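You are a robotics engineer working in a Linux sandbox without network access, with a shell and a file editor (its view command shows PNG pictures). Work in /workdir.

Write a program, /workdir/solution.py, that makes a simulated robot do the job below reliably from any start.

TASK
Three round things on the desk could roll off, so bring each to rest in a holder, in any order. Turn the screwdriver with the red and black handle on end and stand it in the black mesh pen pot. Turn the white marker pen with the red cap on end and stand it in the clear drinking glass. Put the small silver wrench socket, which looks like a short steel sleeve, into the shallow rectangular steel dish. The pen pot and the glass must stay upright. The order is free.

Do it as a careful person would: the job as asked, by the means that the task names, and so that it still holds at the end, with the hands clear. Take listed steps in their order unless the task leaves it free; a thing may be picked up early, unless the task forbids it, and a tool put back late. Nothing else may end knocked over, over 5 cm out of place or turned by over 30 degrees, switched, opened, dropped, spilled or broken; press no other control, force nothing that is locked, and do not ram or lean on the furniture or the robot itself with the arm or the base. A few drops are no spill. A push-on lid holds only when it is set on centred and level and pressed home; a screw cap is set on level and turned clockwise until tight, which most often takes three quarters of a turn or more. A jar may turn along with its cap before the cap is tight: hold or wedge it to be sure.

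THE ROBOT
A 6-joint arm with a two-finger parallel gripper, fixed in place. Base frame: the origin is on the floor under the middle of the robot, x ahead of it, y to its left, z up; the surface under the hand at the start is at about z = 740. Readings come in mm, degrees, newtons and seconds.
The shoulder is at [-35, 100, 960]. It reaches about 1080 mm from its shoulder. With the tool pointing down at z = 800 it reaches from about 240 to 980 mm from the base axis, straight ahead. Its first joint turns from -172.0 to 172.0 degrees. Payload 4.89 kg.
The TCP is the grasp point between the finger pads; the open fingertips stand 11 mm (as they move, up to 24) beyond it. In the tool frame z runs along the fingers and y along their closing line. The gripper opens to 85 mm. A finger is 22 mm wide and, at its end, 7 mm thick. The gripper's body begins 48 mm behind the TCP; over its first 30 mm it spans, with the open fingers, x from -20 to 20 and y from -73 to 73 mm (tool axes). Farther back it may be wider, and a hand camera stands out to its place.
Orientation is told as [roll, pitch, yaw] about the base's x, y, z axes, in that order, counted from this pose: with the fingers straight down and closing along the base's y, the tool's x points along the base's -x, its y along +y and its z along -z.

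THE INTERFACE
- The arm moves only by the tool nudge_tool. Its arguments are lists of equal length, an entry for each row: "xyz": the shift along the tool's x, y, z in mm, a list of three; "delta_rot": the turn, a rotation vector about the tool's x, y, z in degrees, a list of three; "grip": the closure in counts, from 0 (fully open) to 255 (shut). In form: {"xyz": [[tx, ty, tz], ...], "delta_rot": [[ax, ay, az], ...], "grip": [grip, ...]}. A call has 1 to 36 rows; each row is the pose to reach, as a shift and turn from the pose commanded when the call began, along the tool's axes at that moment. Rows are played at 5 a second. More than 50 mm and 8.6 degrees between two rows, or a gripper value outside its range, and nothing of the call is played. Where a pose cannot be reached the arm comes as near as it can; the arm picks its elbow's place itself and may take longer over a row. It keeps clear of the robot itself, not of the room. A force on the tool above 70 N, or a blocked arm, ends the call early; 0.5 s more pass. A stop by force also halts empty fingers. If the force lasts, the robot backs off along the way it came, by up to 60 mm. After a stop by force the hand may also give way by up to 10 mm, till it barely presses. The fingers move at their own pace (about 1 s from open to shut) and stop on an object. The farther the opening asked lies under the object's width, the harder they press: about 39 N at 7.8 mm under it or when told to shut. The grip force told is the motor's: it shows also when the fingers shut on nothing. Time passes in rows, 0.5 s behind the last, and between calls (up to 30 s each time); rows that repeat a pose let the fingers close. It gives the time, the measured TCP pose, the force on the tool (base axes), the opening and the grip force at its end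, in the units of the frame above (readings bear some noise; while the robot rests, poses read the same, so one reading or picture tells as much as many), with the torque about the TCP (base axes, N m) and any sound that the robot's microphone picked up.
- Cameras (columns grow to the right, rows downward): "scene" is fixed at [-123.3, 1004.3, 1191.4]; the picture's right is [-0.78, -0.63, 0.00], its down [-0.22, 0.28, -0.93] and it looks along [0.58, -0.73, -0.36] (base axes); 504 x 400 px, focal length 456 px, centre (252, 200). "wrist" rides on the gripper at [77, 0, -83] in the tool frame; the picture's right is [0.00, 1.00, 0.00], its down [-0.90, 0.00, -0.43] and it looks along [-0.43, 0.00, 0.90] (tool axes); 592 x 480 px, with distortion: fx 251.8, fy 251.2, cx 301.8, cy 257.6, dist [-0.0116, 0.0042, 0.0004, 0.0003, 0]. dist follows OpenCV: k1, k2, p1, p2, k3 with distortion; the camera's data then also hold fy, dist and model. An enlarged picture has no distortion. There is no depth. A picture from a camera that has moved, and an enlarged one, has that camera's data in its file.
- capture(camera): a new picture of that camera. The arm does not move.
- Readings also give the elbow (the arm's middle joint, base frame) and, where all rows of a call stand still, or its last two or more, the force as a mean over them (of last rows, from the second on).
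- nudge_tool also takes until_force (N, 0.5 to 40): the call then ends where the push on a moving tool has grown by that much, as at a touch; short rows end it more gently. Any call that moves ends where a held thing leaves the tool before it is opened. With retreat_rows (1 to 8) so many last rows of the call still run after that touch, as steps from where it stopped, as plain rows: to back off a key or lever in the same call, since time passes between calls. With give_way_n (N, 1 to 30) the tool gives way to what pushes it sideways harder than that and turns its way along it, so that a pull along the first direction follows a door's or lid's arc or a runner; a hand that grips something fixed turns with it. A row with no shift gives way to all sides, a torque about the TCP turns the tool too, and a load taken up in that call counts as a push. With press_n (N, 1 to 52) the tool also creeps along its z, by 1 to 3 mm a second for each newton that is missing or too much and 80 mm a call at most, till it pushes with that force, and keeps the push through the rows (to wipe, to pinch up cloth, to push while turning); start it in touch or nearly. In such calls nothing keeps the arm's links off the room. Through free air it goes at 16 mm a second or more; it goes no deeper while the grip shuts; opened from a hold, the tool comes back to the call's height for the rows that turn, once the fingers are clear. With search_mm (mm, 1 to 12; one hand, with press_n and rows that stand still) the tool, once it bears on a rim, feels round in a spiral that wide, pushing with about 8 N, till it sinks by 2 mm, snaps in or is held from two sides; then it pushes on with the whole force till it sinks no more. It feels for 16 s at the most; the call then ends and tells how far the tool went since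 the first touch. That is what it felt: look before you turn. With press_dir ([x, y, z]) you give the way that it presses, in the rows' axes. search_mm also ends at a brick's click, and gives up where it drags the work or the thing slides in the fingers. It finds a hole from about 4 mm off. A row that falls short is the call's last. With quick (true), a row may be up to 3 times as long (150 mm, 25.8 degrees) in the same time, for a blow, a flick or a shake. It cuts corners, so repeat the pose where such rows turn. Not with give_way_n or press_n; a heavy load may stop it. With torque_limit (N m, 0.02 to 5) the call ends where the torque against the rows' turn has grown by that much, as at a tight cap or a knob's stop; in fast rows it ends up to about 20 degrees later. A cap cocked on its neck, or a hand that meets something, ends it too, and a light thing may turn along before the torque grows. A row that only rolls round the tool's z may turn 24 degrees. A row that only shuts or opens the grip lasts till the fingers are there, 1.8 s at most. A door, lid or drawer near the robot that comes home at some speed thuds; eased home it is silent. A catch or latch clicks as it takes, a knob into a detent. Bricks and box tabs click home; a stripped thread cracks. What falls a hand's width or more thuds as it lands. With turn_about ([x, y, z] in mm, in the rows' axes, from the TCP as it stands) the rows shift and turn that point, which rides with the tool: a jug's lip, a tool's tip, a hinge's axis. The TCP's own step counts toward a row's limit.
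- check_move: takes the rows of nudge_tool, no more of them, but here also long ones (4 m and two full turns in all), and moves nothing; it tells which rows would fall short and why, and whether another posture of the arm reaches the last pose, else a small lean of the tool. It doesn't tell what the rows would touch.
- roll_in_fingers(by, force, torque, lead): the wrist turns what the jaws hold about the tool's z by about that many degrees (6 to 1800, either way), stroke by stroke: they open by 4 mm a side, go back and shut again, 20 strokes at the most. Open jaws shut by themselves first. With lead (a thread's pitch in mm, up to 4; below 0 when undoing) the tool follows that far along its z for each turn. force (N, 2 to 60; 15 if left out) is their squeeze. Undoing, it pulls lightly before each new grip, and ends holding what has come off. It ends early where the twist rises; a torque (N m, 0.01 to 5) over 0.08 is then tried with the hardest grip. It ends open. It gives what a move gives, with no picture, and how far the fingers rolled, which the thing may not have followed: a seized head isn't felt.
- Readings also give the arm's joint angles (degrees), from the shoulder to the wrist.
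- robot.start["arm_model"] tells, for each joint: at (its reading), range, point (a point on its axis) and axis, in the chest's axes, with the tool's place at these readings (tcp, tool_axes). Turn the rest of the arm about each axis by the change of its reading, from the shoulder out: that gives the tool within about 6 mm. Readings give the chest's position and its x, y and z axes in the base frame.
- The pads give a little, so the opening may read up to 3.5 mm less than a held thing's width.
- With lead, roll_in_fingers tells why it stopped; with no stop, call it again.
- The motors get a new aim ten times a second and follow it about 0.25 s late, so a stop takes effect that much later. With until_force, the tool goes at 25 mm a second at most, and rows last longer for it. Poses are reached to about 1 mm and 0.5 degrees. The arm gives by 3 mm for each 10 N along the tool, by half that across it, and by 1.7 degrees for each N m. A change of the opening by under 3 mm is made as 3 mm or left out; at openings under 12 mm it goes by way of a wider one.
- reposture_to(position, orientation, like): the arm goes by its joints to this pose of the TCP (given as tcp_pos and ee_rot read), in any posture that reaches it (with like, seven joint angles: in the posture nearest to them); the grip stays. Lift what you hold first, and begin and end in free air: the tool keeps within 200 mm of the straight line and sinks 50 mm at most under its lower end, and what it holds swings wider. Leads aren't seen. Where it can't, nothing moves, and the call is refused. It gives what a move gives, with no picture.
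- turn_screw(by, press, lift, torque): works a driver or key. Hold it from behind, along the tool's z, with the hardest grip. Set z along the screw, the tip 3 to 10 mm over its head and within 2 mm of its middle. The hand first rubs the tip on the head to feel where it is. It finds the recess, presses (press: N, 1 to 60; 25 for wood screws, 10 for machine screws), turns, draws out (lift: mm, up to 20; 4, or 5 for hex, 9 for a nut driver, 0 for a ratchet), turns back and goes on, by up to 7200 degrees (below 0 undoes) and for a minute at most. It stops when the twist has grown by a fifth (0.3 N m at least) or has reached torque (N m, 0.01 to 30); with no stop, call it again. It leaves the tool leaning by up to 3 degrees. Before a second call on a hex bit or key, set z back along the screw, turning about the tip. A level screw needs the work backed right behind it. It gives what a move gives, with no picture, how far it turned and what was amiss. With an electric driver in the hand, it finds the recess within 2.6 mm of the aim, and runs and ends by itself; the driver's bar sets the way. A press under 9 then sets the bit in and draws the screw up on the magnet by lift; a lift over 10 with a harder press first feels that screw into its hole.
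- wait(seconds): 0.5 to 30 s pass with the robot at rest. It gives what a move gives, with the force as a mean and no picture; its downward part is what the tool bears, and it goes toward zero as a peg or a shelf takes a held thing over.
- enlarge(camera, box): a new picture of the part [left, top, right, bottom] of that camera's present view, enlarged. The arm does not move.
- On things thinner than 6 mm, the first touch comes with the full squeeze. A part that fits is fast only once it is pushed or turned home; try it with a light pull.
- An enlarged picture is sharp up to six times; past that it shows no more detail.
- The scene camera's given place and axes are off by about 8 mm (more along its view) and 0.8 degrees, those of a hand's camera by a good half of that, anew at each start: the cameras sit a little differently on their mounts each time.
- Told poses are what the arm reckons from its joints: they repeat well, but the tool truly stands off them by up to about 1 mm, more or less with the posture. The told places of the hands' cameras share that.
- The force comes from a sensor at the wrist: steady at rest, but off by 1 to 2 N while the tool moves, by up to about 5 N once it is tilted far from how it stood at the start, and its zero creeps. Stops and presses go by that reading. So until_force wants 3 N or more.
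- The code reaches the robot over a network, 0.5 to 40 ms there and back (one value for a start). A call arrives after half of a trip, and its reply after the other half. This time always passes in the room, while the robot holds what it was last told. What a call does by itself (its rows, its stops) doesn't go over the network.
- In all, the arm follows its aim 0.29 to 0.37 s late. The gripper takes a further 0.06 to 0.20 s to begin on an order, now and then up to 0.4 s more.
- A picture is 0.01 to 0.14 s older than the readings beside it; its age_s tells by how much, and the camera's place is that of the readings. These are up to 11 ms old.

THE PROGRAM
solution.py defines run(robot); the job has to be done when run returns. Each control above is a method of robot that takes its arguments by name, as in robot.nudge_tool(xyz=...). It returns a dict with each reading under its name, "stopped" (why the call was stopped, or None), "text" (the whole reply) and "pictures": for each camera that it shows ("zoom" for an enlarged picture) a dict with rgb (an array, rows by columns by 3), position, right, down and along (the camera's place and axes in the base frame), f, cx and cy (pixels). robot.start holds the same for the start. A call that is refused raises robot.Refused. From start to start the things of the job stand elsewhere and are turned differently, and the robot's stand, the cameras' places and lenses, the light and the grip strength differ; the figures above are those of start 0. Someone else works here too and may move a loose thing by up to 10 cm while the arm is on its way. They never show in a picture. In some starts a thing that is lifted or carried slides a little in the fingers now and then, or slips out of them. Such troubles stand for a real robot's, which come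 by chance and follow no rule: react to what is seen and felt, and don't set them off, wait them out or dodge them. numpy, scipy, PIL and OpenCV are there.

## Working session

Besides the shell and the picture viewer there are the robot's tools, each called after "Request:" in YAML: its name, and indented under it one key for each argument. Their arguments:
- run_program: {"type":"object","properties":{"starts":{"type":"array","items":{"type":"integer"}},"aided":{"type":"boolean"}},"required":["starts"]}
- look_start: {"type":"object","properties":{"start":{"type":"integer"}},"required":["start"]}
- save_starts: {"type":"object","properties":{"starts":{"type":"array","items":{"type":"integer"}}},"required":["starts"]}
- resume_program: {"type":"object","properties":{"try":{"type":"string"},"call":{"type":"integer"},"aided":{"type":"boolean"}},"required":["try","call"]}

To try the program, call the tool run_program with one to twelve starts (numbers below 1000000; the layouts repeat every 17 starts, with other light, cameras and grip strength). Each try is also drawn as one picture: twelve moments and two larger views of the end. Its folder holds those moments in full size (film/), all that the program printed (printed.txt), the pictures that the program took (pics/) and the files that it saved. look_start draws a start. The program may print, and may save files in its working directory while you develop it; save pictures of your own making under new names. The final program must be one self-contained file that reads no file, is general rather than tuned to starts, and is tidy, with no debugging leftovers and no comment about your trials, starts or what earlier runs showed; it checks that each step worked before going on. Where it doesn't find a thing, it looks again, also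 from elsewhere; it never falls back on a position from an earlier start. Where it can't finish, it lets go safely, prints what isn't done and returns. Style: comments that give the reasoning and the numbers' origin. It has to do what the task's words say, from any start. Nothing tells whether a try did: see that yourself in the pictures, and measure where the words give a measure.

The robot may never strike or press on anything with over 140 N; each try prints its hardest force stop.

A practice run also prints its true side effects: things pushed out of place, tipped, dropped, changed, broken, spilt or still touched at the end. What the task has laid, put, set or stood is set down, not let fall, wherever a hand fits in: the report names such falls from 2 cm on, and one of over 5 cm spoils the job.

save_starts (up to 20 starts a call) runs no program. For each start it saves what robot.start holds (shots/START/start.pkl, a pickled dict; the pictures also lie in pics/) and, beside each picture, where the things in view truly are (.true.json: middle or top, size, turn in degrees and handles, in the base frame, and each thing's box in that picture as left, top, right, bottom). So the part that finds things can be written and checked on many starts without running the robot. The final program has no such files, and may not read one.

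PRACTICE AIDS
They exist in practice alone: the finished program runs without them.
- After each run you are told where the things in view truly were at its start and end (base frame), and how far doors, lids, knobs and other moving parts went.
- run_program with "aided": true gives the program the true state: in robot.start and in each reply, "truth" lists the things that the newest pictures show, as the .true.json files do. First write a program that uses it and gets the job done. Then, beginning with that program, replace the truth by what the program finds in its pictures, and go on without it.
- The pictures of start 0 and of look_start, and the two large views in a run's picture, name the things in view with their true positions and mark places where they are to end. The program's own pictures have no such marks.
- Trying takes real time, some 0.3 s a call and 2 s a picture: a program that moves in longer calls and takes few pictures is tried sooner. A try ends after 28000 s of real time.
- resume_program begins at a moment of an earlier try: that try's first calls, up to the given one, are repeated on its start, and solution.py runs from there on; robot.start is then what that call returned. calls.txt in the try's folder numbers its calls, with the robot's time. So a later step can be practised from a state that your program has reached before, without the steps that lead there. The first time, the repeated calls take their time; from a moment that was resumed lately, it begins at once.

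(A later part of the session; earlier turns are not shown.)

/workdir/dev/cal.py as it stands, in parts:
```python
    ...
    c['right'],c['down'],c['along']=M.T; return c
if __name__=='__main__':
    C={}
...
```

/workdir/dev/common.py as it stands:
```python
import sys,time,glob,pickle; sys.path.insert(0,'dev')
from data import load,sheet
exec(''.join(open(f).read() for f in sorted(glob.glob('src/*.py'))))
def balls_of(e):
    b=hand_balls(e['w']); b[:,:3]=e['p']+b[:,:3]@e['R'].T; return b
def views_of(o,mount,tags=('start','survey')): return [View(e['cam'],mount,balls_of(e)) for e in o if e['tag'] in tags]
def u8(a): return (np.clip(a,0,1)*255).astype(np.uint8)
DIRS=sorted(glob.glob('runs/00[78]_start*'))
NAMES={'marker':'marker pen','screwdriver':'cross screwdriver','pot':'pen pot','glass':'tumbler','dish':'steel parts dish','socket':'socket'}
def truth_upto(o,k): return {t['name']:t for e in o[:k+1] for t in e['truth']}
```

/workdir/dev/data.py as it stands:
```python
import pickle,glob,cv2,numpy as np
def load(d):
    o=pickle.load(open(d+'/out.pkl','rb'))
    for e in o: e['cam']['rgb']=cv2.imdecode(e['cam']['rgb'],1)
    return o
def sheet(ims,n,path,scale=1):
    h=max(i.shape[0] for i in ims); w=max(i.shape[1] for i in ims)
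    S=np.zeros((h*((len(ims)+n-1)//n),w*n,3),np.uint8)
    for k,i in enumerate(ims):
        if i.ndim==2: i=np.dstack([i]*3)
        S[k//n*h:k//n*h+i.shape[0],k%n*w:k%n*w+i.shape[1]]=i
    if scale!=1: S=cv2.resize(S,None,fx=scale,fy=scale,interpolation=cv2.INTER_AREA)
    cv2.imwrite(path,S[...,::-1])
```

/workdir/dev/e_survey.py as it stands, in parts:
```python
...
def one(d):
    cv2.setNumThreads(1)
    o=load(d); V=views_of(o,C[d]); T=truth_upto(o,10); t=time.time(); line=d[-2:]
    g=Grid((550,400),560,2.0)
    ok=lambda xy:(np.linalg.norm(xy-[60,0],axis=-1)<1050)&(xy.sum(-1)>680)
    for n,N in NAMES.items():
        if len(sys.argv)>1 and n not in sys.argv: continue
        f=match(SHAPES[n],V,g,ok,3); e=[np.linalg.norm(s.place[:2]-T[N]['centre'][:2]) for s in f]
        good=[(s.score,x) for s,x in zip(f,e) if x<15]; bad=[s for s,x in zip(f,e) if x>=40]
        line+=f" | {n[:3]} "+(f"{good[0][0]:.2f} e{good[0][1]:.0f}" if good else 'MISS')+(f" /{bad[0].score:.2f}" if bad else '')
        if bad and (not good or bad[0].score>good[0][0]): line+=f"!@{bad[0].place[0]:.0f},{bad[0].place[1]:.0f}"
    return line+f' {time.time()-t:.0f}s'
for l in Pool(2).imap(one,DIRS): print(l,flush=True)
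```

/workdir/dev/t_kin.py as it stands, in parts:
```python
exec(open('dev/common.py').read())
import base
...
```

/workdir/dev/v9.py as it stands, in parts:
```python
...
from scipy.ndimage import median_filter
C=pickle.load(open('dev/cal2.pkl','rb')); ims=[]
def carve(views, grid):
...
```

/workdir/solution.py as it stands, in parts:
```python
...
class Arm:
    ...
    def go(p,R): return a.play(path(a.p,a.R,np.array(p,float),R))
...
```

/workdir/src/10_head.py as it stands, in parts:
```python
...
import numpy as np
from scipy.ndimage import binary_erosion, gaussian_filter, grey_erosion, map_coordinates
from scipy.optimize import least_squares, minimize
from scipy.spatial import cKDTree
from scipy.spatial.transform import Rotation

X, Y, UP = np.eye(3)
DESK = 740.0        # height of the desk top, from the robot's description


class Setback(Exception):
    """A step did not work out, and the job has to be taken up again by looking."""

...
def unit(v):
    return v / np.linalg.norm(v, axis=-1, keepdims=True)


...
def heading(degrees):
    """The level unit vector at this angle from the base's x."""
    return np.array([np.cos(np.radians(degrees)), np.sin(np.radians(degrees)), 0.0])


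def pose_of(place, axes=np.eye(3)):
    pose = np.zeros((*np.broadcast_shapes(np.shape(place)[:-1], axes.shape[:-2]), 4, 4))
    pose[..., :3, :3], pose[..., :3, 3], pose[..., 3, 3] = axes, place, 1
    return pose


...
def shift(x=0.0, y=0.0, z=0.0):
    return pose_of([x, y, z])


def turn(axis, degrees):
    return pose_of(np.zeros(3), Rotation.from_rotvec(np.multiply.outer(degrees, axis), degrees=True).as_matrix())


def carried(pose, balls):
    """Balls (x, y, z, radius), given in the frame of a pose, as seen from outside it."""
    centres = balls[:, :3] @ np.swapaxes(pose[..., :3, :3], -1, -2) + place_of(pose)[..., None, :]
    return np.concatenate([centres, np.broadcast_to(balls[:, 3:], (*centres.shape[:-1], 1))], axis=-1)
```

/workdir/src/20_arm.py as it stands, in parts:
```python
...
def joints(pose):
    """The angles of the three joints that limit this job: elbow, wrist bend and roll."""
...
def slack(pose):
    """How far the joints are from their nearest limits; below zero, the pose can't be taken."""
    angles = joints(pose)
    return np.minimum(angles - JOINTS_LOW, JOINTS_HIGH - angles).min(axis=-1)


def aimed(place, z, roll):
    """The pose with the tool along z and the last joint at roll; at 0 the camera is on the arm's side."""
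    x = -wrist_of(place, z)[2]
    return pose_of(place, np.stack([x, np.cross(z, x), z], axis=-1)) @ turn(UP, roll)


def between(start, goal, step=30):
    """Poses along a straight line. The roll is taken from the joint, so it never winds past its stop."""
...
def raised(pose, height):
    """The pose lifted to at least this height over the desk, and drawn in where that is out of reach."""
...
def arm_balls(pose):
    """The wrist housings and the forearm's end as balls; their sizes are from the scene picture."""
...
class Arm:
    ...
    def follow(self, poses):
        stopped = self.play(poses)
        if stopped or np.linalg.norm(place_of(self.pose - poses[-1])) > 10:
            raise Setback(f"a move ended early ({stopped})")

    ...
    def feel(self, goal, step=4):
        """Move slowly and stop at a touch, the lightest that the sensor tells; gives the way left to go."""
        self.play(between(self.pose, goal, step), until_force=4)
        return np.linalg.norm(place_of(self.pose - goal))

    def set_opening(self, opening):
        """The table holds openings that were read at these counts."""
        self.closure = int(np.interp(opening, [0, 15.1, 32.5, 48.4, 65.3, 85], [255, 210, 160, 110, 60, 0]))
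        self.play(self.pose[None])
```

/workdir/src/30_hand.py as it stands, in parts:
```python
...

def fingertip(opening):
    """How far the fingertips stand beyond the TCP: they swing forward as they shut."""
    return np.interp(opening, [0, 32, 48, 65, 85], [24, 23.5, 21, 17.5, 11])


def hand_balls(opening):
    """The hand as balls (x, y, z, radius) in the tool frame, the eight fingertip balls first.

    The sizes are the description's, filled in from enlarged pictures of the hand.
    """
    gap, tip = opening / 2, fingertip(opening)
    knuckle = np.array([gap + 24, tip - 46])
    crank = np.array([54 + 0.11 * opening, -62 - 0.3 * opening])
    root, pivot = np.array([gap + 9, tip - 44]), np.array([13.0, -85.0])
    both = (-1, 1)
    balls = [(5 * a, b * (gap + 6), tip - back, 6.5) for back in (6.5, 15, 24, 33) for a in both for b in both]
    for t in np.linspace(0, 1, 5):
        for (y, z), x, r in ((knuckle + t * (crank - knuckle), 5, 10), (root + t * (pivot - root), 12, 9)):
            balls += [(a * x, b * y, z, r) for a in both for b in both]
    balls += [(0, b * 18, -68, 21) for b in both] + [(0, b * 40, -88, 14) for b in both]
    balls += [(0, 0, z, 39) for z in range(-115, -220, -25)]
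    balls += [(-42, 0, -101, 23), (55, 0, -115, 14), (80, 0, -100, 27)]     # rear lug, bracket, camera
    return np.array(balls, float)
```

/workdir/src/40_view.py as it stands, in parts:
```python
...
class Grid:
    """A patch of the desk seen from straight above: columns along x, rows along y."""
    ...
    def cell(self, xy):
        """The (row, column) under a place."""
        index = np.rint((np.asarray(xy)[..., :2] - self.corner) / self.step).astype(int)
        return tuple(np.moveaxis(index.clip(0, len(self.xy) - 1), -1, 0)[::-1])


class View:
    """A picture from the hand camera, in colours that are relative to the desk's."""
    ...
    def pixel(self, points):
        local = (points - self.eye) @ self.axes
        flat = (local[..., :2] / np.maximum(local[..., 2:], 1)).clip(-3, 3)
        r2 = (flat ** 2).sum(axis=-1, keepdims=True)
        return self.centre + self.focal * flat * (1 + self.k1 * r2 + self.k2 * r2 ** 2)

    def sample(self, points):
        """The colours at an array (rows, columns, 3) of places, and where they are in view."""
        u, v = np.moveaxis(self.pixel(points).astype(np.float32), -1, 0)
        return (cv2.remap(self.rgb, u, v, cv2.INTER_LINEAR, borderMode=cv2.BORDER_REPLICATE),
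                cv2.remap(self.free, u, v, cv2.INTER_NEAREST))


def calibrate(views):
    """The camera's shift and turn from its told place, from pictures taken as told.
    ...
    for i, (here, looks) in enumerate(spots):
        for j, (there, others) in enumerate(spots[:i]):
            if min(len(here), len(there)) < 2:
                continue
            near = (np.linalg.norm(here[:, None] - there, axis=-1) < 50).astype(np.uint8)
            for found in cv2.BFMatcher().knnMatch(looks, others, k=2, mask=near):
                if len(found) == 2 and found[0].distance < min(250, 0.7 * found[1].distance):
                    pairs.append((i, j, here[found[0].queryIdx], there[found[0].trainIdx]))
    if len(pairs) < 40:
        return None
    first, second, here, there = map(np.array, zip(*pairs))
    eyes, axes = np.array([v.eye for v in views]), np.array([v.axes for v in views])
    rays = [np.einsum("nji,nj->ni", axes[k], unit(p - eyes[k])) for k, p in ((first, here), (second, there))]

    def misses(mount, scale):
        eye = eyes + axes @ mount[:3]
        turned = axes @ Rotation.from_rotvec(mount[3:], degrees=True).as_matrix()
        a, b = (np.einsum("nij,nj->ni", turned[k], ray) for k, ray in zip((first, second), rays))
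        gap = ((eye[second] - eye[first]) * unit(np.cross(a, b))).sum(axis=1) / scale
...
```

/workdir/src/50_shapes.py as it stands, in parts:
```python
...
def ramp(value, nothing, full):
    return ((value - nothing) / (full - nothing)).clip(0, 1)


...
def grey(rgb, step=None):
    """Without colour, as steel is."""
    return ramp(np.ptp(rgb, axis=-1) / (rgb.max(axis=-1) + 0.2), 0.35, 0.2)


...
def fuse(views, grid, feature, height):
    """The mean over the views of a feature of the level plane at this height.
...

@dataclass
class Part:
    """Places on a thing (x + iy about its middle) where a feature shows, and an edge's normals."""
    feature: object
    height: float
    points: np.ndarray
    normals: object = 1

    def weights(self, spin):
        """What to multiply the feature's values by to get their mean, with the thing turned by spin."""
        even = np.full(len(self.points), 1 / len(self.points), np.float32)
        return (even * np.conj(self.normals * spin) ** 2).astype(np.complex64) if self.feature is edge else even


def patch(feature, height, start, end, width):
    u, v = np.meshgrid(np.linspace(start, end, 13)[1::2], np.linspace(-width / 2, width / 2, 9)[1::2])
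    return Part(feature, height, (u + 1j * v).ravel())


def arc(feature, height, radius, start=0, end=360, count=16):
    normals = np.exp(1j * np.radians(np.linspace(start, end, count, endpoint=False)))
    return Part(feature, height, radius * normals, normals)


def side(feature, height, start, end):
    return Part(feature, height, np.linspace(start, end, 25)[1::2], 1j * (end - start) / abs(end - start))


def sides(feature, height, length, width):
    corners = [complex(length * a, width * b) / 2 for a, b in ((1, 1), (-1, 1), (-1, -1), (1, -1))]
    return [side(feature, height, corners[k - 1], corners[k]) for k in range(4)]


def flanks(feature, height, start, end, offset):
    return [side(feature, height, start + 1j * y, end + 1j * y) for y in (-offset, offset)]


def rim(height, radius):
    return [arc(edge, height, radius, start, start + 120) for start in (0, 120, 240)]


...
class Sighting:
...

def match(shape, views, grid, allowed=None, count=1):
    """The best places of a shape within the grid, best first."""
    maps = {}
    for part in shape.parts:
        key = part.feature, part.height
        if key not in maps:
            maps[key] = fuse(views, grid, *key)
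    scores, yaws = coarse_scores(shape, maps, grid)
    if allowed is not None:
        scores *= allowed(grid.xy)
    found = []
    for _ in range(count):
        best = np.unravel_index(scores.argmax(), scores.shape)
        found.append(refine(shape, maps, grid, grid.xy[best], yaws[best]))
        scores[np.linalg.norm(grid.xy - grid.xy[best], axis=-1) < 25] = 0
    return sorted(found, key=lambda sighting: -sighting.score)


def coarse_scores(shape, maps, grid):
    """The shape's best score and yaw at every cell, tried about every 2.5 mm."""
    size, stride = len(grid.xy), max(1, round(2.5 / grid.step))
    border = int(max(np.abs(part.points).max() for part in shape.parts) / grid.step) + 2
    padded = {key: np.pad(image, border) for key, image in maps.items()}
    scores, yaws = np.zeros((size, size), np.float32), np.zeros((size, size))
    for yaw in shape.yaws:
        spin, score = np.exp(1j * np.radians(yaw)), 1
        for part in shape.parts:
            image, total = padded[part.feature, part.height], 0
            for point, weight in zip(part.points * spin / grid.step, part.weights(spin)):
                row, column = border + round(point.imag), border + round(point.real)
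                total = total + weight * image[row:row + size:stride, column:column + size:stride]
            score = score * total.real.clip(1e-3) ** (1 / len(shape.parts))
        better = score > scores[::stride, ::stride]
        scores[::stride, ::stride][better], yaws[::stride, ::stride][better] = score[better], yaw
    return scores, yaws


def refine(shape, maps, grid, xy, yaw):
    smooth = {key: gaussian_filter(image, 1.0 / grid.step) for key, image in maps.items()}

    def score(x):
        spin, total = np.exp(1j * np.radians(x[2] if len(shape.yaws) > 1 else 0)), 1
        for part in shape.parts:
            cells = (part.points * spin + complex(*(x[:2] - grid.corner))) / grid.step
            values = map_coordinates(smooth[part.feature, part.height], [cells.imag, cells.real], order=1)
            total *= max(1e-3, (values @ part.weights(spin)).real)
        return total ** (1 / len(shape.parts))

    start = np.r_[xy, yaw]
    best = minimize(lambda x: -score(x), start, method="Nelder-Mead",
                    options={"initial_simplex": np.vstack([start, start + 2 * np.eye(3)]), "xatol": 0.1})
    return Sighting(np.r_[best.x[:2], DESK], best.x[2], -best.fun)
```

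```bash
cd /workdir && cat > src/60_desk.py <<'E'
# ---------------------------------------------------------------- the map of the desk

def bare(rgb, step=None):
    return ramp(rgb.min(axis=-1), 0.62, 0.76) * grey(rgb)


def plan_gap(xy, sighting, wall):
    """The level distance from places to one wall of a thing."""
    local = (xy[..., 0] + 1j * xy[..., 1] - complex(*sighting.place[:2])) * np.exp(-1j * np.radians(sighting.yaw))
    run = wall.end - wall.start
    share = ((local - wall.start) / run).real.clip(0, 1) if run else 0
    return np.abs(local - wall.start - share * run) - wall.radius


class Desk:
    """Where the things of the job are, and how much room the rest leaves."""

    LEVELS = np.arange(0, 160, 4)

    def __init__(self, views):
        self.grid = Grid(WORK_CENTRE, WORK_HALF, 4.0)
        self.things, self.filled, self.distances = {}, {}, None
        _, labels, stats, _ = cv2.connectedComponentsWithStats((fuse(views, self.grid, bare, 0) > 0.6).astype(np.uint8))
        top = (labels == 1 + stats[1:, cv2.CC_STAT_AREA].argmax()).astype(np.uint8)
        self.outline = cv2.fillConvexPoly(np.zeros_like(top), cv2.convexHull(cv2.findNonZero(top)), 1) > 0

    def holds(self, xy):
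        """On the desk, and within the arm's reach."""
        return self.outline[self.grid.cell(xy)] & (np.linalg.norm(xy - SHOULDER[:2], axis=-1) < 1050)

    def carve(self, views):
        """Map all that isn't a thing of the job.

        Wherever bare desk is seen through a place, that place is empty. What is left
        encloses the clutter with some to spare on top, so it is cut off at the height
        of the tallest near the work, the transmitter's sticks.
        """
        standing = binary_erosion(self.outline, iterations=3)
        for sighting in self.things.values():
            for wall in sighting.shape.walls:
                standing &= plan_gap(self.grid.xy, sighting, wall) > 12
        heights = np.full(standing.shape, -1)
        for level in range(4, 72, 8):
            standing &= fuse(views, self.grid, bare, level) < 0.35
            heights[standing] = level + 4
        self.distances = distance_transform_edt(self.LEVELS > heights[..., None], sampling=4).astype(np.float32)

    def gaps(self, balls, without=None):
        """Each ball's distance from the things of the job, and from the clutter."""
        height, radius = balls[..., 2] - DESK, balls[..., 3]
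        known = np.full(height.shape, np.inf)
        for name, sighting in self.things.items():
            for wall in (sighting.shape.walls + self.filled.get(name, [])) * (name != without):
                beside, over = plan_gap(balls, sighting, wall), height - wall.height
                known = np.minimum(known, np.hypot(beside.clip(0), over.clip(0)) + np.maximum(beside, over).clip(max=0))
        level = np.rint(height / 4).astype(int).clip(0, len(self.LEVELS) - 1)
        clutter = self.distances[(*self.grid.cell(balls), level)] + (height - self.LEVELS[-1]).clip(0)
        return known - radius, clutter - radius

    def room(self, poses, balls, without=None):
        """For each pose the least gap left by the arm and these balls on the tool, the desk included."""
        balls = np.concatenate([carried(poses, balls), arm_balls(poses)], axis=-2)
        return np.min([*self.gaps(balls, without), balls[..., 2] - DESK - balls[..., 3]], axis=(0, -1))

    def crowding(self, poses, opening, without=None):
        """A cost for each pose of the hand, endless where it can't be taken or would touch a known thing.

        The clutter's map errs on the large side, so it counts for less and bars nothing.
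        """
        balls = np.concatenate([carried(poses, hand_balls(opening)), arm_balls(poses)], axis=-2)
        known, clutter = self.gaps(balls, without)
        known[..., PADS:] = np.minimum(known, balls[..., 2] - DESK - balls[..., 3])[..., PADS:]
        spare = slack(poses)
        cost = (np.exp(-known / 7) + 0.3 * np.exp(-clutter.clip(-15) / 7)).sum(axis=-1) + np.exp(-spare.clip(0) / 8)
        return np.where((spare > 0) & (known.min(axis=-1) > 1), cost, np.inf)


E
cat > src/70_plan.py <<'E'
# ---------------------------------------------------------------- grips and releases

@dataclass
class Grip:
    """The hand's pose and the thing's foot, both in the thing's frame.

    The foot is the point that is to be set down. Its z is to point up then, and its x
    away from the wrist. The camera is always on the side of x that lets it see the foot.
    """
    hand: np.ndarray
    foot: np.ndarray
    cost: float

    @property
    def hold(self):
        return np.linalg.inv(self.foot) @ self.hand


@dataclass
class Task:
    thing: str
    holder: str
    words: str
    width: float        # of the thing where it is gripped
    body: list          # balls along the thing: (distance from its foot, radius)
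    floor: float        # heights of the holder's inside floor and of its rim
    rim: float
    lean: float         # of the thing when it is let go, with its foot `back` from the holder's middle
    back: float

    @property
    def opening(self):
        """Enough for the errors of seeing, and no more, so that the hand stays slim."""
        return self.width + 20

    def load(self, hold):
        """The held thing as balls in the tool frame."""
        return carried(np.linalg.inv(hold), np.array([(0, 0, *ball) for ball in self.body], float))


def hand_over(site, pitch, task, height):
    """The hand pitched about its closing line over a site, with its lowest corner at this height.

    Also gives how far that corner then reaches past the site.
    """
    tip = fingertip(task.width)
    hand = turn(Y, 180 - pitch) @ turn(UP, 180) @ shift(4 * np.sign(pitch), 0, 5 - tip)
    corners = np.array([(x, y * (task.opening / 2 + 7), tip, 0) for x in (-11, 11) for y in (-1, 1)])
    sink = (carried(site @ hand, corners)[:, 2].min() - height) / site[2, 2]
    return site @ shift(z=-sink) @ hand, sink - carried(hand, corners)[:, 2].min()


def grips(task, shape):
    """All grips worth trying on a thing that is seen in this shape."""
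    if shape is SOCKET:
        # The pads take its upper two thirds; a pitch gains reach.
        for yaw, pitch in product(range(0, 360, 20), (-20, -10, 0, 10, 20, 30)):
            foot = turn(UP, yaw)
            yield Grip(hand_over(foot @ shift(z=18), pitch, task, 8)[0], foot, (pitch / 25) ** 2)
    elif shape is FALLEN_SOCKET:
        for yaw, pitch in product((0, 180), (-20, -10, 0, 10, 20, 30)):
            foot = turn(UP, yaw)
            yield Grip(hand_over(foot @ shift(z=9), pitch, task, 1.5)[0], foot, (pitch / 25) ** 2)
    else:
        # The screwdriver is held near its centre of mass, the marker close to either end, as the
        # fingers must stay over the glass. Pitched toward the foot now, the hand will still point
        # downward when the thing stands on end, which keeps the wrist up off the desk.
        yaws, grip, end, axis = ((0,), -45, 102, 15.5) if shape is SCREWDRIVER else ((0, 180), -47, 67.5, 9)
        for yaw, pitch, sideways in product(yaws, range(0, 45, 5), range(-15, 16, 5)):
            along = turn(UP, yaw) @ shift(z=axis) @ turn(X, sideways)
            hand, bite = hand_over(along @ shift(grip), pitch, task, max(1.5, axis - 13))
            if bite > 4.5:
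                foot = along @ shift(end) @ turn(X, 180) @ turn(Y, -90)
                yield Grip(hand, foot, ((pitch - 30) / 20) ** 2 + (sideways / 10) ** 2)


@dataclass
class Release:
    """The hand's poses on the way into a holder and out again."""
    before: np.ndarray      # short of the holder, which is in full view from here
    over: np.ndarray
    inside: np.ndarray      # past the rim
    seated: np.ndarray
    away: np.ndarray


def releases(task, hold, holder, yaws):
    """For each yaw of the hand about the holder, its five poses."""
    feet = [shift(-65, 0, task.rim + 22), shift(0, 0, task.rim + 22),
            shift(-task.back / 2, 0, 0.6 * task.rim + 0.4 * task.floor), shift(-task.back, 0, task.floor)]
    hands = np.array(feet) @ turn(Y, task.lean) @ hold
    hands = np.array([*hands, shift(z=15) @ hands[-1] @ shift(z=-60)])
    return pose_of(holder.place) @ turn(UP, np.asarray(yaws))[:, None] @ hands


def best_release(desk, task, hold):
    """The cost, and the yaw that leaves most room."""
    yaws = np.arange(0, 360, 10)
    poses = releases(task, hold, desk.things[task.holder], yaws)
    reached = slack(poses).min(axis=1) > 0
    if not reached.any():
        return np.inf, None
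    poses, yaws = poses[reached], yaws[reached]
    costs = (desk.crowding(poses[:, :4], task.width, task.thing).max(axis=1)
             + desk.crowding(poses[:, 3:], task.opening, task.thing).max(axis=1)) / 2
    return costs.min(), yaws[costs.argmin()]


def best_grip(desk, task):
    """The grip that is best for taking the thing and for putting it into its holder, or None."""
    sighting = desk.things[task.thing]
    options = list(grips(task, sighting.shape))
    costs = desk.crowding(sighting.frame @ np.array([grip.hand for grip in options]), task.opening, task.thing)
    costs += [grip.cost for grip in options]
    best, least = None, np.inf
    for index in costs.argsort():
        if costs[index] >= least:
            break
        total = costs[index] + best_release(desk, task, options[index].hold)[0]
        if total < least:
            best, least = options[index], total
    return best


def route(desk, start, goal, balls, without):
    """Up, across and down, as low as leaves 12 mm all round: what slips then doesn't fall far.

    All that stands on the desk is mapped as columns, so going straight up or down loses no room.
    """
    for height in range(0, 400, 10):
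        up, down = raised(start, height), raised(goal, height)
        across = np.array([up, *between(up, down, 15)])
        if slack(across).min() > min(0, slack(start) - 1) and desk.room(across, balls, without).min() > 12:
            legs = [(start, up), (up, down), (down, goal)]
            return np.concatenate([between(a, b) for a, b in legs if not np.allclose(a, b)] or [goal[None]])
    raise Setback("no clear way for the hand")


# Holders' sizes are from enlarged pictures. A rod is let go already leaning, away from the
# hand, so that it has little way left to fall before it rests on the rim.
TASKS = [
    Task("socket", "dish", "the socket into the dish", 18, [(10, 10), (20, 10)], 1.5, 20, 0, 0),
    Task("marker", "glass", "the marker into the glass", 18, [(z, 10) for z in range(10, 135, 12)], 10, 92, 15, 10),
    Task("screwdriver", "pot", "the screwdriver into the pen pot", 33,
         [(z, 5 if z < 105 else 17) for z in range(5, 195, 10)], 4, 98, 15, 15),
]


E
python - <<'E'
s=open('src/50_shapes.py').read()
a=s.index('@dataclass\nclass Shape:'); b=s.index('def match(')
s=s[:a]+'''@dataclass
class Wall:
    """A piece of a thing's bulk: all within a radius of a line, from the desk up to a height."""
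    start: complex
    end: complex
    radius: float
    height: float


@dataclass
class Shape:
    """How a thing looks from above. A match needs all parts: their geometric mean is its score."""
    parts: list
    yaws: range
    enough: float
    walls: list

    @property
    def radius(self):
        return max(np.abs(part.points).max() for part in self.parts)


@dataclass
class Sighting:
    shape: Shape
    place: np.ndarray       # the thing's middle, at the desk's height
    yaw: float
    score: float

    @property
    def frame(self):
        return pose_of(self.place) @ turn(UP, self.yaw)

    @property
    def sure(self):
        return self.score >= self.shape.enough


# Sizes were measured in enlarged pictures. A yaw points to the marker's cap and to the
# screwdriver's tip. The colours of a round body show about half a radius over its axis.
MARKER = Shape([patch(red, 13, 21, 67.5, 17), patch(red, 13, -67.5, -59, 16), patch(pale, 13, -57, 17, 12),
                *flanks(not_red, 13, 21, 67, 17)], range(0, 360, 4), 0.78, [Wall(-59, 59, 11, 21)])
SCREWDRIVER = Shape([patch(red, 21, -102, -87, 26), patch(black, 21, -87, -23, 28), patch(red, 21, -23, 2, 24),
                     *flanks(not_red, 21, -102, 0, 25), patch(spot, 15, 6, 50, 3), patch(spot, 15, 50, 102, 3),
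                     *flanks(not_black, 15, 10, 100, 11)], range(0, 360, 3), 0.72,
                    [Wall(-86, -10, 17, 32), Wall(0, 100, 4, 19)])
POT = Shape([*rim(97, 38.5), arc(black, 4, 27), arc(black, 4, 12)], range(1), 0.42, [Wall(0, 0, 40, 98)])
GLASS = Shape([*rim(91, 38), arc(not_black, 4, 22)], range(1), 0.4, [Wall(0, 0, 40, 92)])
DISH = Shape([*sides(edge, 19, 118, 88), *sides(edge, 1, 118, 88), patch(grey, 10, -55, 55, 80),
              patch(not_black, 10, -35, 35, 50)], range(0, 180, 4), 0.38,
             [Wall(-15, 15, 45, 2), *(Wall(a, b, 1, 20) for a, b in outline(118, 88))])
SOCKET = Shape([*rim(28, 7.5), arc(spot, 28, 4), arc(plain, 14, 26, count=24),
                *(arc(grey, 14, 8, start, start + 120) for start in (0, 120, 240))], range(1), 0.5, [Wall(0, 0, 9, 28)])
FALLEN_SOCKET = Shape([*sides(edge, 9, 28, 18), patch(grey, 12, -14, 14, 16), patch(spot, 12, -14, 14, 16),
                       arc(plain, 9, 30, count=24)], range(0, 180, 10), 0.5, [Wall(-8, 8, 10, 18)])
SHAPES = {"socket": [SOCKET], "marker": [MARKER], "screwdriver": [SCREWDRIVER],
          "dish": [DISH], "glass": [GLASS], "pot": [POT]}


'''+s[b:]
s=s.replace('''def sides(feature, height, length, width):
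    corners = [complex(length * a, width * b) / 2 for a, b in ((1, 1), (-1, 1), (-1, -1), (1, -1))]
    return [side(feature, height, corners[k - 1], corners[k]) for k in range(4)]
''','''def outline(length, width):
    corners = [complex(length * a, width * b) / 2 for a, b in ((1, 1), (-1, 1), (-1, -1), (1, -1))]
    return [(corners[k - 1], corners[k]) for k in range(4)]


def sides(feature, height, length, width):
    return [side(feature, height, start, end) for start, end in outline(length, width)]
''')
s=s.replace("border = int(max(np.abs(part.points).max() for part in shape.parts) / grid.step) + 2","border = int(shape.radius / grid.step) + 2")
s=s.replace("return Sighting(np.r_[best.x[:2], DESK]","return Sighting(shape, np.r_[best.x[:2], DESK]")
open('src/50_shapes.py','w').write(s)
s=open('src/10_head.py').read()
s=s.replace("from scipy.ndimage import binary_erosion, gaussian_filter, grey_erosion, map_coordinates","from scipy.ndimage import binary_erosion, distance_transform_edt, gaussian_filter, map_coordinates").replace("from scipy.spatial import cKDTree\n","")
s=s.replace("description\n\n\nclass","description\nWORK_CENTRE, WORK_HALF = (550, 400), 600        # a square round the part of the desk that is in reach\n\n\nclass")
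open('src/10_head.py','w').write(s)
s=open('src/30_hand.py').read()
s=s.replace("def fingertip(","PADS = 16       # so many of the hand's balls are its finger pads, which may come close to the desk\n\n\ndef fingertip(").replace("the eight fingertip balls first","the pads first")
open('src/30_hand.py','w').write(s)
E
cat > dev/t_plan.py <<'E'
exec(open('dev/common.py').read())
C=pickle.load(open('dev/cal2.pkl','rb'))
def desk_of(d):
    o=load(d); V=views_of(o,C[d]); T=truth_upto(o,10); desk=Desk(V)
    for n,N in NAMES.items(): desk.things[n]=Sighting(SHAPES[n][0],np.r_[T[N]['centre'][:2],DESK],T[N]['yaw'],1)
    desk.carve(V); return desk
def report(desk):
    line=''
    for task in TASKS:
        g=best_grip(desk,task)
        if g is None: line+=f' | {task.thing[:3]} NONE'
        else:
            P=desk.things[task.thing].frame@g.hand; c,yaw=best_release(desk,task,g.hold); Rl=releases(task,g.hold,desk.things[task.holder],[yaw])[0]
            k,cl=desk.gaps(carried(P,hand_balls(task.opening)),task.thing); k2,cl2=desk.gaps(carried(Rl[3],hand_balls(task.opening)),task.thing)
            z=g.hand[:3,2]; pitch=np.degrees(np.arcsin((g.hand[2,0]))); side=np.degrees(np.arcsin(g.hand[2,1]))
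            line+=f' | {task.thing[:3]} a{pitch:.0f} b{side:.0f} gap {k.min():.0f}/{cl.min():.0f} sl{slack(P):.0f} rel {k2.min():.0f}/{cl2.min():.0f} sl{slack(Rl).min():.0f}'
            try: route(desk,P,Rl[0],np.r_[hand_balls(task.width),task.load(g.hold)],task.thing)
            except Setback: line+=' NOROUTE'
        del desk.things[task.thing]
        if task.thing=='marker': desk.filled['glass']=[Wall(0,0,55,145)]
    return line
if __name__=='__main__':
    D=[]
    for d in DIRS:
        desk=desk_of(d); D.append(dict(desk.__dict__,grid=None,things={n:(s.place,s.yaw) for n,s in desk.things.items()},filled={})); t=time.time(); print(d[-2:],report(desk),f'{time.time()-t:.0f}s',flush=True)
    pickle.dump(D,open('/tmp/desks.pkl','wb'))
E
python dev/t_plan.py
```

```text
17  | soc a10 b0 gap 59/22 sl55 rel 10/18 sl8 | mar a30 b0 gap 196/172 sl37 rel 18/53 sl30 | scr a20 b-5 gap 114/-2 sl32 rel 36/71 sl25 0s
18  | soc a10 b0 gap 64/26 sl51 rel 10/38 sl50 | mar a25 b-5 gap 118/14 sl22 rel 17/124 sl26 | scr a25 b-5 gap 58/-1 sl44 rel 37/87 sl24 1s
19  | soc a-10 b-0 gap 28/32 sl46 rel 10/43 sl47 | mar a30 b0 gap 165/207 sl27 rel 18/112 sl30 | scr a30 b0 gap 49/19 sl35 rel 37/125 sl30 0s
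20  | soc a10 b0 gap 41/147 sl22 rel 10/44 sl52 | mar a30 b0 gap 123/37 sl40 rel 18/61 sl29 | scr a25 b5 gap 28/-1 sl59 rel 37/101 sl24 1s
21  | soc a10 b0 gap 43/78 sl57 rel 10/28 sl56 | mar a30 b0 gap 57/52 sl38 rel 18/86 sl30 | scr a15 b10 gap 77/-6 sl15 rel 36/64 sl20 1s
22  | soc a-10 b-0 gap 30/34 sl49 rel 10/24 sl42 | mar a30 b0 gap 112/39 sl47 rel 18/86 sl31 | scr a10 b10 gap 26/-6 sl59 rel 35/76 sl19 0s
23  | soc a10 b0 gap 44/227 sl43 rel 10/185 sl45 | mar a30 b0 gap 231/109 sl37 rel 18/65 sl29 | scr a20 b-5 gap 83/4 sl45 rel 36/201 sl24 1s
24  | soc a10 b0 gap 10/63 sl55 rel 10/58 sl21 | mar a30 b0 gap 88/112 sl38 rel 18/61 sl38 | scr a30 b0 gap 114/178 sl41 rel 37/116 sl36 0s
25  | soc a10 b0 gap 58/110 sl47 rel 10/114 sl55 | mar a30 b0 gap 54/107 sl14 rel 18/105 sl33 | scr a30 b0 gap 76/85 sl49 rel 37/73 sl38 1s
26  | soc a-10 b-0 gap 37/45 sl17 rel 10/153 sl56 | mar a30 b0 gap 411/74 sl36 rel 18/102 sl28 | scr a25 b-5 gap 74/18 sl45 rel 23/119 sl21 0s
27  | soc a10 b0 gap 36/113 sl49 rel 10/164 sl43 | mar a30 b0 gap 136/52 sl53 rel 18/86 sl29 | scr a30 b0 gap 28/143 sl21 rel 37/71 sl34 1s
28  | soc a-10 b-0 gap 45/70 sl53 rel 10/35 sl46 | mar a30 b-5 gap 180/6 sl35 rel 18/90 sl32 | scr a25 b-10 gap 31/4 sl42 rel 38/76 sl29 1s
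29  | soc a10 b0 gap 55/23 sl50 rel 10/38 sl32 | mar a35 b0 gap 53/8 sl31 rel 19/67 sl43 | scr a10 b-10 gap 137/-9 sl21 rel 35/81 sl21 1s
30  | soc a10 b0 gap 106/73 sl56 rel 10/24 sl7 | mar a30 b0 gap 166/95 sl35 rel 18/115 sl33 | scr a30 b0 gap 84/88 sl50 rel 37/71 sl30 0s
31  | soc a-10 b-0 gap 45/33 sl57 rel 10/39 sl44 | mar a30 b0 gap 152/236 sl14 rel 18/60 sl34 | scr a30 b0 gap 128/78 sl16 rel 37/214 sl28 1s
32  | soc a10 b0 gap 64/114 sl59 rel 10/21 sl24 | mar a30 b0 gap 100/125 sl27 rel 18/119 sl41 | scr a5 b-10 gap 22/-6 sl62 rel 34/72 sl22 0s
33  | soc a10 b0 gap 38/22 sl28 rel 10/20 sl38 | mar a30 b0 gap 79/16 sl21 rel 18/137 sl30 | scr a29 b-10 gap 69/-10 sl40 rel 39/126 sl30 0s
```

```bash
cd /workdir && python - <<'E'
s=open('src/50_shapes.py').read()
s=s.replace("""range(0, 180, 4), 0.38,
             [Wall(-15, 15, 45, 2), *(Wall(a, b, 1, 20) for a, b in outline(118, 88))])""","""range(0, 180, 4), 0.38,
             [Wall(start, end, 1, 20) for start, end in outline(118, 88)])""")
s=s.replace('''def match(shape''','''def visible_part(sighting, view):
    """The shape without the points that the view doesn't show, or None if that leaves too little."""
    parts = []
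    for part in sighting.shape.parts:
        points = part.points * np.exp(1j * np.radians(sighting.yaw))
        places = sighting.place + np.column_stack([points.real, points.imag, np.full(len(points), part.height)])
        # A point only counts if it is in view with the thing a little off as well.
        seen = view.sample(places + 8 * np.array([X, Y, -X, -Y])[:, None])[1].all(axis=0)
        if seen.mean() > 0.3:
            parts.append(replace(part, points=part.points[seen], normals=(part.normals * np.ones(len(seen)))[seen]))
    return replace(sighting.shape, parts=parts) if len(parts) >= 0.5 * len(sighting.shape.parts) else None


def match(shape''')
open('src/50_shapes.py','w').write(s)
s=open('src/60_desk.py').read()
s=s.replace("""            for wall in sighting.shape.walls:
                standing &= plan_gap(self.grid.xy, sighting, wall) > 12
""","""            gap = np.min([plan_gap(self.grid.xy, sighting, wall) for wall in sighting.shape.walls], axis=0)
            standing &= ~binary_fill_holes(gap < 22)        # with its shadow
""")
s=s.replace("""            standing &= fuse(views, self.grid, bare, level) < 0.35
""","""            standing = binary_opening(standing & (fuse(views, self.grid, bare, level) < 0.35))
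""")
open('src/60_desk.py','w').write(s)
s=open('src/10_head.py').read()
s=s.replace("from scipy.ndimage import binary_erosion, distance_transform_edt, gaussian_filter, map_coordinates","from scipy import ndimage")
open('src/10_head.py','w').write(s)
import re
for f in('src/50_shapes.py','src/60_desk.py'):
    s=open(f).read()
    s=re.sub(r'\b(binary_erosion|binary_opening|binary_fill_holes|distance_transform_edt|gaussian_filter|map_coordinates)\(',r'ndimage.\1(',s)
    open(f,'w').write(s)
E
python dev/t_plan.py | cut -c1-20,100-200
cat > src/80_job.py <<'E'
# ---------------------------------------------------------------- the job

# Two passes over the desk: (bearing, distance from the shoulder, outward tilt, roll). The
# camera changes sides between them, which is what shows its mount's error.
SWEEP = ([(bearing, 640, 15, 90) for bearing in (5, 25, 45, 65, 85)]
         + [(bearing, 780, -10, -90) for bearing in (75, 55, 35, 15, -5)])
SWEEP_HEIGHT = 270          # the fingers pass over a standing screwdriver


class Job:
    def __init__(self, robot):
        self.robot, self.arm = robot, Arm(robot)
        self.mount, self.desk, self.guesses = np.zeros(6), None, {}
        self.task, self.hold = None, None       # the task in hand, and the hand's pose about the held thing's foot
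        self.sweeps = 0

    # ---- moving and looking

    def balls(self):
        """The hand and what it holds, in the tool frame."""
        balls = hand_balls(self.arm.opening)
        return balls if self.hold is None else np.concatenate([balls, self.task.load(self.hold)])

    def travel(self, goal):
        if self.desk is None:
            self.arm.go(goal)
        else:
            held = None if self.hold is None else self.task.thing
            self.arm.follow(route(self.desk, self.arm.pose, goal, self.balls(), held))

    def look(self):
        return View(self.robot.capture(camera="wrist")["pictures"]["wrist"], self.mount, carried(self.arm.pose, self.balls()))

    def zoom(self, view, points):
        """An enlarged picture of the part of the view that holds these points."""
        pixels, size = view.pixel(points).reshape(-1, 2), view.free.shape[::-1]
        low, high = pixels.min(axis=0).clip(0, size), pixels.max(axis=0).clip(0, size)
        if min(high - low) < 20:
            return view
        picture = self.robot.enlarge(camera="wrist", box=[int(v) for v in (*low, *high)])["pictures"]["zoom"]
        return View(picture, self.mount, view.hidden, view.white)

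    def zoom_on(self, view, sighting):
        radius, heights = sighting.shape.radius + 25, {0, *(part.height for part in sighting.shape.parts)}
        ring = [radius * heading(a) + height * UP for a in range(0, 360, 30) for height in heights]
        return self.zoom(view, sighting.place + np.array(ring))

    def sweep(self):
        """Go over the whole desk and note where each thing seems to be. Each new sweep looks from other places."""
        views, offset = [], (0, 10, -6)[self.sweeps % 3]
        self.sweeps += 1
        for bearing, distance, tilt, roll in SWEEP:
            outward = heading(bearing + offset)
            place = SHOULDER * [1, 1, 0] + distance * outward + (DESK + SWEEP_HEIGHT) * UP
            self.travel(aimed(place, unit(outward * np.tan(np.radians(tilt)) - UP), roll))
            views.append(self.look())
        first = self.desk is None
        if first:
            self.mount = calibrate(views)
            views = [View(view.picture, self.mount, view.hidden) for view in views]
            self.desk = Desk(views)
        grid = Grid(WORK_CENTRE, WORK_HALF, 2.0)
        for name, shapes in SHAPES.items():
            found = sorted((sighting for shape in shapes for sighting in match(shape, views, grid, self.desk.holds, 3)),
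                           key=lambda sighting: -sighting.score)
            self.guesses[name] = [sighting for sighting in found if sighting.score > 0.85 * found[0].score]
            if first:
                self.desk.things[name] = found[0]
        if first:
            self.desk.carve(views)

    def viewpoint(self, target, tilt, roll):
        """A pose that shows the target above the fingers, and beside what they hold."""
        outward = unit((target - SHOULDER) * [1, 1, 0])
        ray = unit(np.array([-0.15, 0 if self.hold is None else 0.45 * np.sign(roll), 1]))
        for distance, more in product((270, 320, 370, 420), (0, 8, 16, 24, 32)):
            z = unit(outward * np.tan(np.radians(tilt + more)) - UP)
            axes = aimed(target - 150 * z, z, roll)[:3, :3]
            pose = pose_of(target - axes @ (CAMERA + distance * ray), axes)
            if slack(pose) > 3 and self.desk.room(pose, self.balls()) > 25:
                return pose
        raise Setback("no place to look from")

    def views_of(self, sighting):
        """Wide and enlarged views from two sides; half a turn of the camera cancels what is left of its error."""
        wide, close = [], []
        side = 1 if joints(self.arm.pose)[2] > 0 else -1
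        for tilt, roll in ((22, 80 * side), (6, -80 * side)):
            self.travel(self.viewpoint(sighting.place + sighting.shape.walls[0].height / 2 * UP, tilt, roll))
            wide.append(self.look())
            close.append(self.zoom_on(wide[-1], sighting))
        return wide, close

    def inspect(self, name, guess):
        """The best sighting at the guess, or as far from it as someone may have moved the thing."""
        for _ in range(3):
            wide, close = self.views_of(guess)
            self.notice(wide, name)
            seen = search(SHAPES[name], close, guess.place, 15)
            around = search(SHAPES[name], wide, guess.place, 130)
            if np.linalg.norm(around.place - seen.place) < 15 or around.score < seen.score:
                return seen
            guess = around
        return seen

    def notice(self, views, besides):
        """Keep the map up to date with other things that have been moved."""
        for name, old in self.desk.things.items():
            if name not in (besides, "socket", self.task.thing):
                new = search([old.shape], views, old.place, 120)
                if new.sure and np.linalg.norm(new.place - old.place) > 25:
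                    self.desk.things[name] = new

    def find(self, name):
        """Look closely where the thing was last seen; failing that, sweep the desk again."""
        for attempt in range(3):
            if attempt:
                self.sweep()
            guesses = self.guesses.pop(name, None) or [self.desk.things[name]]
            best = max((self.inspect(name, guess) for guess in guesses), key=lambda sighting: sighting.score)
            if best.sure:
                self.desk.things[name] = best
                return
        raise Setback(f"the {name} was not found")

    def confirm(self, name):
        """Take a last look from where the hand is; gives the sighting."""
        old, wide = self.desk.things[name], self.look()
        self.notice([wide], name)
        close = self.zoom_on(wide, old)
        shape = visible_part(old, close)
        new = shape and search([shape], [close], old.place, 15)
        if not new or new.score < 0.8 * shape.enough or np.linalg.norm(new.place - old.place) > 12:
            raise Setback(f"the {name} is not where it was")
        return replace(new, shape=old.shape)

    # ---- taking and putting

    def take(self):
        task, arm, desk = self.task, self.arm, self.desk
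        self.find(task.holder)
        self.find(task.thing)
        grip = best_grip(desk, task)
        if grip is None:
            raise Setback(f"no room or reach to grip the {task.thing}")
        pose = desk.things[task.thing].frame @ grip.hand
        hovers = [raised(pose, height) for height in range(70, 220, 15)]
        self.travel(next((h for h in hovers if desk.room(h, hand_balls(85)) > 10), hovers[-1]))
        self.confirm(task.thing)
        arm.set_opening(task.opening)
        if arm.feel(pose) > 4:
            raise Setback("the fingers met something on the way down")
        arm.set_opening(0)
        if abs(arm.opening - task.width) > 5:
            raise Setback(f"the grip reads {arm.opening:.0f} mm")
        self.hold = grip.hold
        arm.go(shift(z=15) @ pose, 5)

    def put(self):
        task, arm, desk = self.task, self.arm, self.desk
        cost, yaw = best_release(desk, task, self.hold)
        if cost == np.inf:
            raise Setback(f"no room or reach at the {task.holder}")
        before, over, inside, seated, away = releases(task, self.hold, desk.things[task.holder], [yaw])[0]
        self.travel(before)
        self.confirm(task.holder)
        arm.go(over, 15)
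        if arm.feel(inside) > 4:
            raise Setback("it met the rim")
        self.confirm(task.holder)
        left = arm.feel(shift(z=-10) @ seated, 2)
        arm.set_opening(task.opening)
        self.hold = None
        arm.go(away, 10)
        del desk.things[task.thing]
        desk.filled[task.holder] = [Wall(0, 0, 55, task.body[-1][0] + 20)]
        arm.set_opening(85)


def run(robot):
    job = Job(robot)
    job.sweep()
    for job.task in TASKS:
        job.take()
        job.put()
    job.travel(raised(job.arm.pose, SWEEP_HEIGHT))
E
python - <<'E'
s=open('/workdir/src/50_shapes.py').read()
s=s.replace('''def coarse_scores(''','''def search(shapes, views, place, reach):
    """The best sighting of any of the shapes within this distance of a place."""
    found = []
    for shape in shapes:
        step = (0.5 if shape.radius < 35 else 1.0) if reach < 50 else 1.5
        grid = Grid(place, shape.radius + reach + 5, step)
        found += match(shape, views, grid, lambda xy: np.linalg.norm(xy - place[:2], axis=-1) < reach)
    return max(found, key=lambda sighting: sighting.score)


def coarse_scores(''')
open('/workdir/src/50_shapes.py','w').write(s)
s=open('/workdir/src/30_hand.py').read()
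s=s.replace("PADS = 16 ","CAMERA = np.array([77.0, 0.0, -83.0])       # its told place in the tool frame\nPADS = 16 ")
open('/workdir/src/30_hand.py','w').write(s)
s=open('/workdir/src/40_view.py').read()
s=s.replace("    if len(pairs) < 40:\n        return None\n","    if len(pairs) < 40:\n        return np.zeros(6)      # too few to do better than the told place\n")
open('/workdir/src/40_view.py','w').write(s)
E
cat > dev/hooks.py <<'E'


# ======== dev hooks (not part of the final file)
import pickle, traceback, time as _time
LOG = []; TRUTH = {}
_NAMES={'marker':'marker pen','screwdriver':'cross screwdriver','pot':'pen pot','glass':'tumbler','dish':'steel parts dish','socket':'socket'}
class _Spy:
    def __init__(s, robot): s._r = robot; s.start = robot.start; s.Refused = robot.Refused; s.job = None; s.n = 0
    def __getattr__(s, name):
        def call(**kw):
            r = getattr(s._r, name)(**kw); s.n += 1
            TRUTH.update({t['name']: t for t in r.get('truth') or []})
            import sys
            f = sys._getframe(1); stack = []
            while f and len(stack) < 7:
                stack.append(f.f_code.co_name + ('(%s)' % f.f_locals['name'] if isinstance(f.f_locals.get('name'), str) else '')); f = f.f_back
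            e = dict(n=s.n, call=name, stack=stack, task=s.job and s.job.task and s.job.task.thing, pose=s.job and s.job.arm.pose, hold=s.job and s.job.hold, mount=s.job and s.job.mount,
                     reading={k: v for k, v in r.items() if k not in ('pictures', 'text', 'truth')}, truth={n: TRUTH.get(N) for n, N in _NAMES.items()},
                     fresh=[t['name'] for t in r.get('truth') or []], things=s.job and s.job.desk and {n: (t.place, t.yaw, t.score) for n, t in s.job.desk.things.items()})
            if name in ('capture', 'enlarge'):
                c = dict(list(r['pictures'].values())[0]); c['rgb'] = cv2.imencode('.png', c['rgb'])[1]; e['cam'] = c
                e['hidden'] = carried(s.job.arm.pose, s.job.balls())
            if r.get('stopped'): NOTE.append(f"[{s.n}] stop in {stack[2:4]}: {r['stopped'][:90]}")
            LOG.append(e); return r
        return call
NOTE = []
def _err(name, s):
    t = TRUTH.get(_NAMES[name])
    return f"{s.score:.2f}" + (f" e{np.linalg.norm(s.place[:2]-t['centre'][:2]):.0f}" if t else '')
def _wrap(meth, text):
    old = getattr(Job, meth)
    def new(self, *a):
        try: r = old(self, *a)
        except Setback as x:
            NOTE.append(f"[{self.robot.n}] {meth}{a[:1] if a and isinstance(a[0], str) else ''} !{x}"); raise
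        NOTE.append(f"[{self.robot.n}] {meth} " + text(self, a, r)); return r
    setattr(Job, meth, new)
_wrap('inspect', lambda j, a, r: a[0] + ' ' + _err(a[0], r))
_wrap('confirm', lambda j, a, r: a[0] + ' ' + _err(a[0], r))
_wrap('take', lambda j, a, r: f"w{j.arm.opening:.1f}")
_wrap('put', lambda j, a, r: "")
_init = Job.__init__
def _new_init(self, robot): _init(self, robot); robot.job = self
Job.__init__ = _new_init
_run = run
def run(robot):
    try: _run(_Spy(robot))
    except Exception: print(traceback.format_exc()[-500:])
    finally:
        pickle.dump(LOG, open('log.pkl', 'wb')); open('notes.txt', 'w').write('\n'.join(NOTE) + '\n')
E
cat > dev/build.sh <<'E'
#!/bin/bash
cd /workdir; cat src/*.py > solution.py; [ "$1" = dev ] && cat dev/hooks.py >> solution.py; python -c "import ast;ast.parse(open('solution.py').read())" && wc -l solution.py
E
chmod +x dev/build.sh; dev/build.sh dev
```

```text
17  | soc a10 b0 gapa30 b0 gap 100/51 sl32 rel 34/177 sl30 0s
18  | soc a0 b0 gap 0 b0 gap 60/14 sl38 rel 37/219 sl28 0s
19  | soc a-10 b-0 gr a30 b0 gap 49/23 sl35 rel 37/135 sl30 0s
20  | soc a0 b0 gap 30 b0 gap 21/64 sl54 rel 37/118 sl28 0s
21  | soc a0 b0 gap 5 b5 gap 78/6 sl7 rel 35/124 sl20 0s
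22  | soc a0 b0 gap 5 b5 gap 21/32 sl47 rel 39/134 sl33 0s
23  | soc a0 b0 gap a25 b-5 gap 86/4 sl40 rel 37/208 sl27 0s
24  | soc a0 b0 gap  b0 gap 114/186 sl41 rel 37/132 sl36 0s
25  | soc a0 b0 gap a30 b0 gap 76/86 sl49 rel 37/108 sl38 0s
26  | soc a0 b0 gap a25 b0 gap 79/13 sl43 rel 24/200 sl18 0s
27  | soc a0 b0 gap  a30 b0 gap 28/181 sl21 rel 37/102 sl34 0s
28  | soc a0 b0 gap a30 b-5 gap 41/2 sl36 rel 38/163 sl31 0s
29  | soc a0 b0 gap  b-5 gap 140/37 sl14 rel 34/104 sl21 0s
30  | soc a10 b0 gapa30 b0 gap 84/220 sl50 rel 37/231 sl30 0s
31  | soc a0 b0 gap 30 b0 gap 128/80 sl16 rel 37/220 sl28 0s
32  | soc a0 b0 gap a5 b-5 gap 30/1 sl59 rel 34/156 sl22 0s
33  | soc a0 b0 gap  b-10 gap 61/-6 sl50 rel 37/193 sl25 0s
1041 solution.py
```

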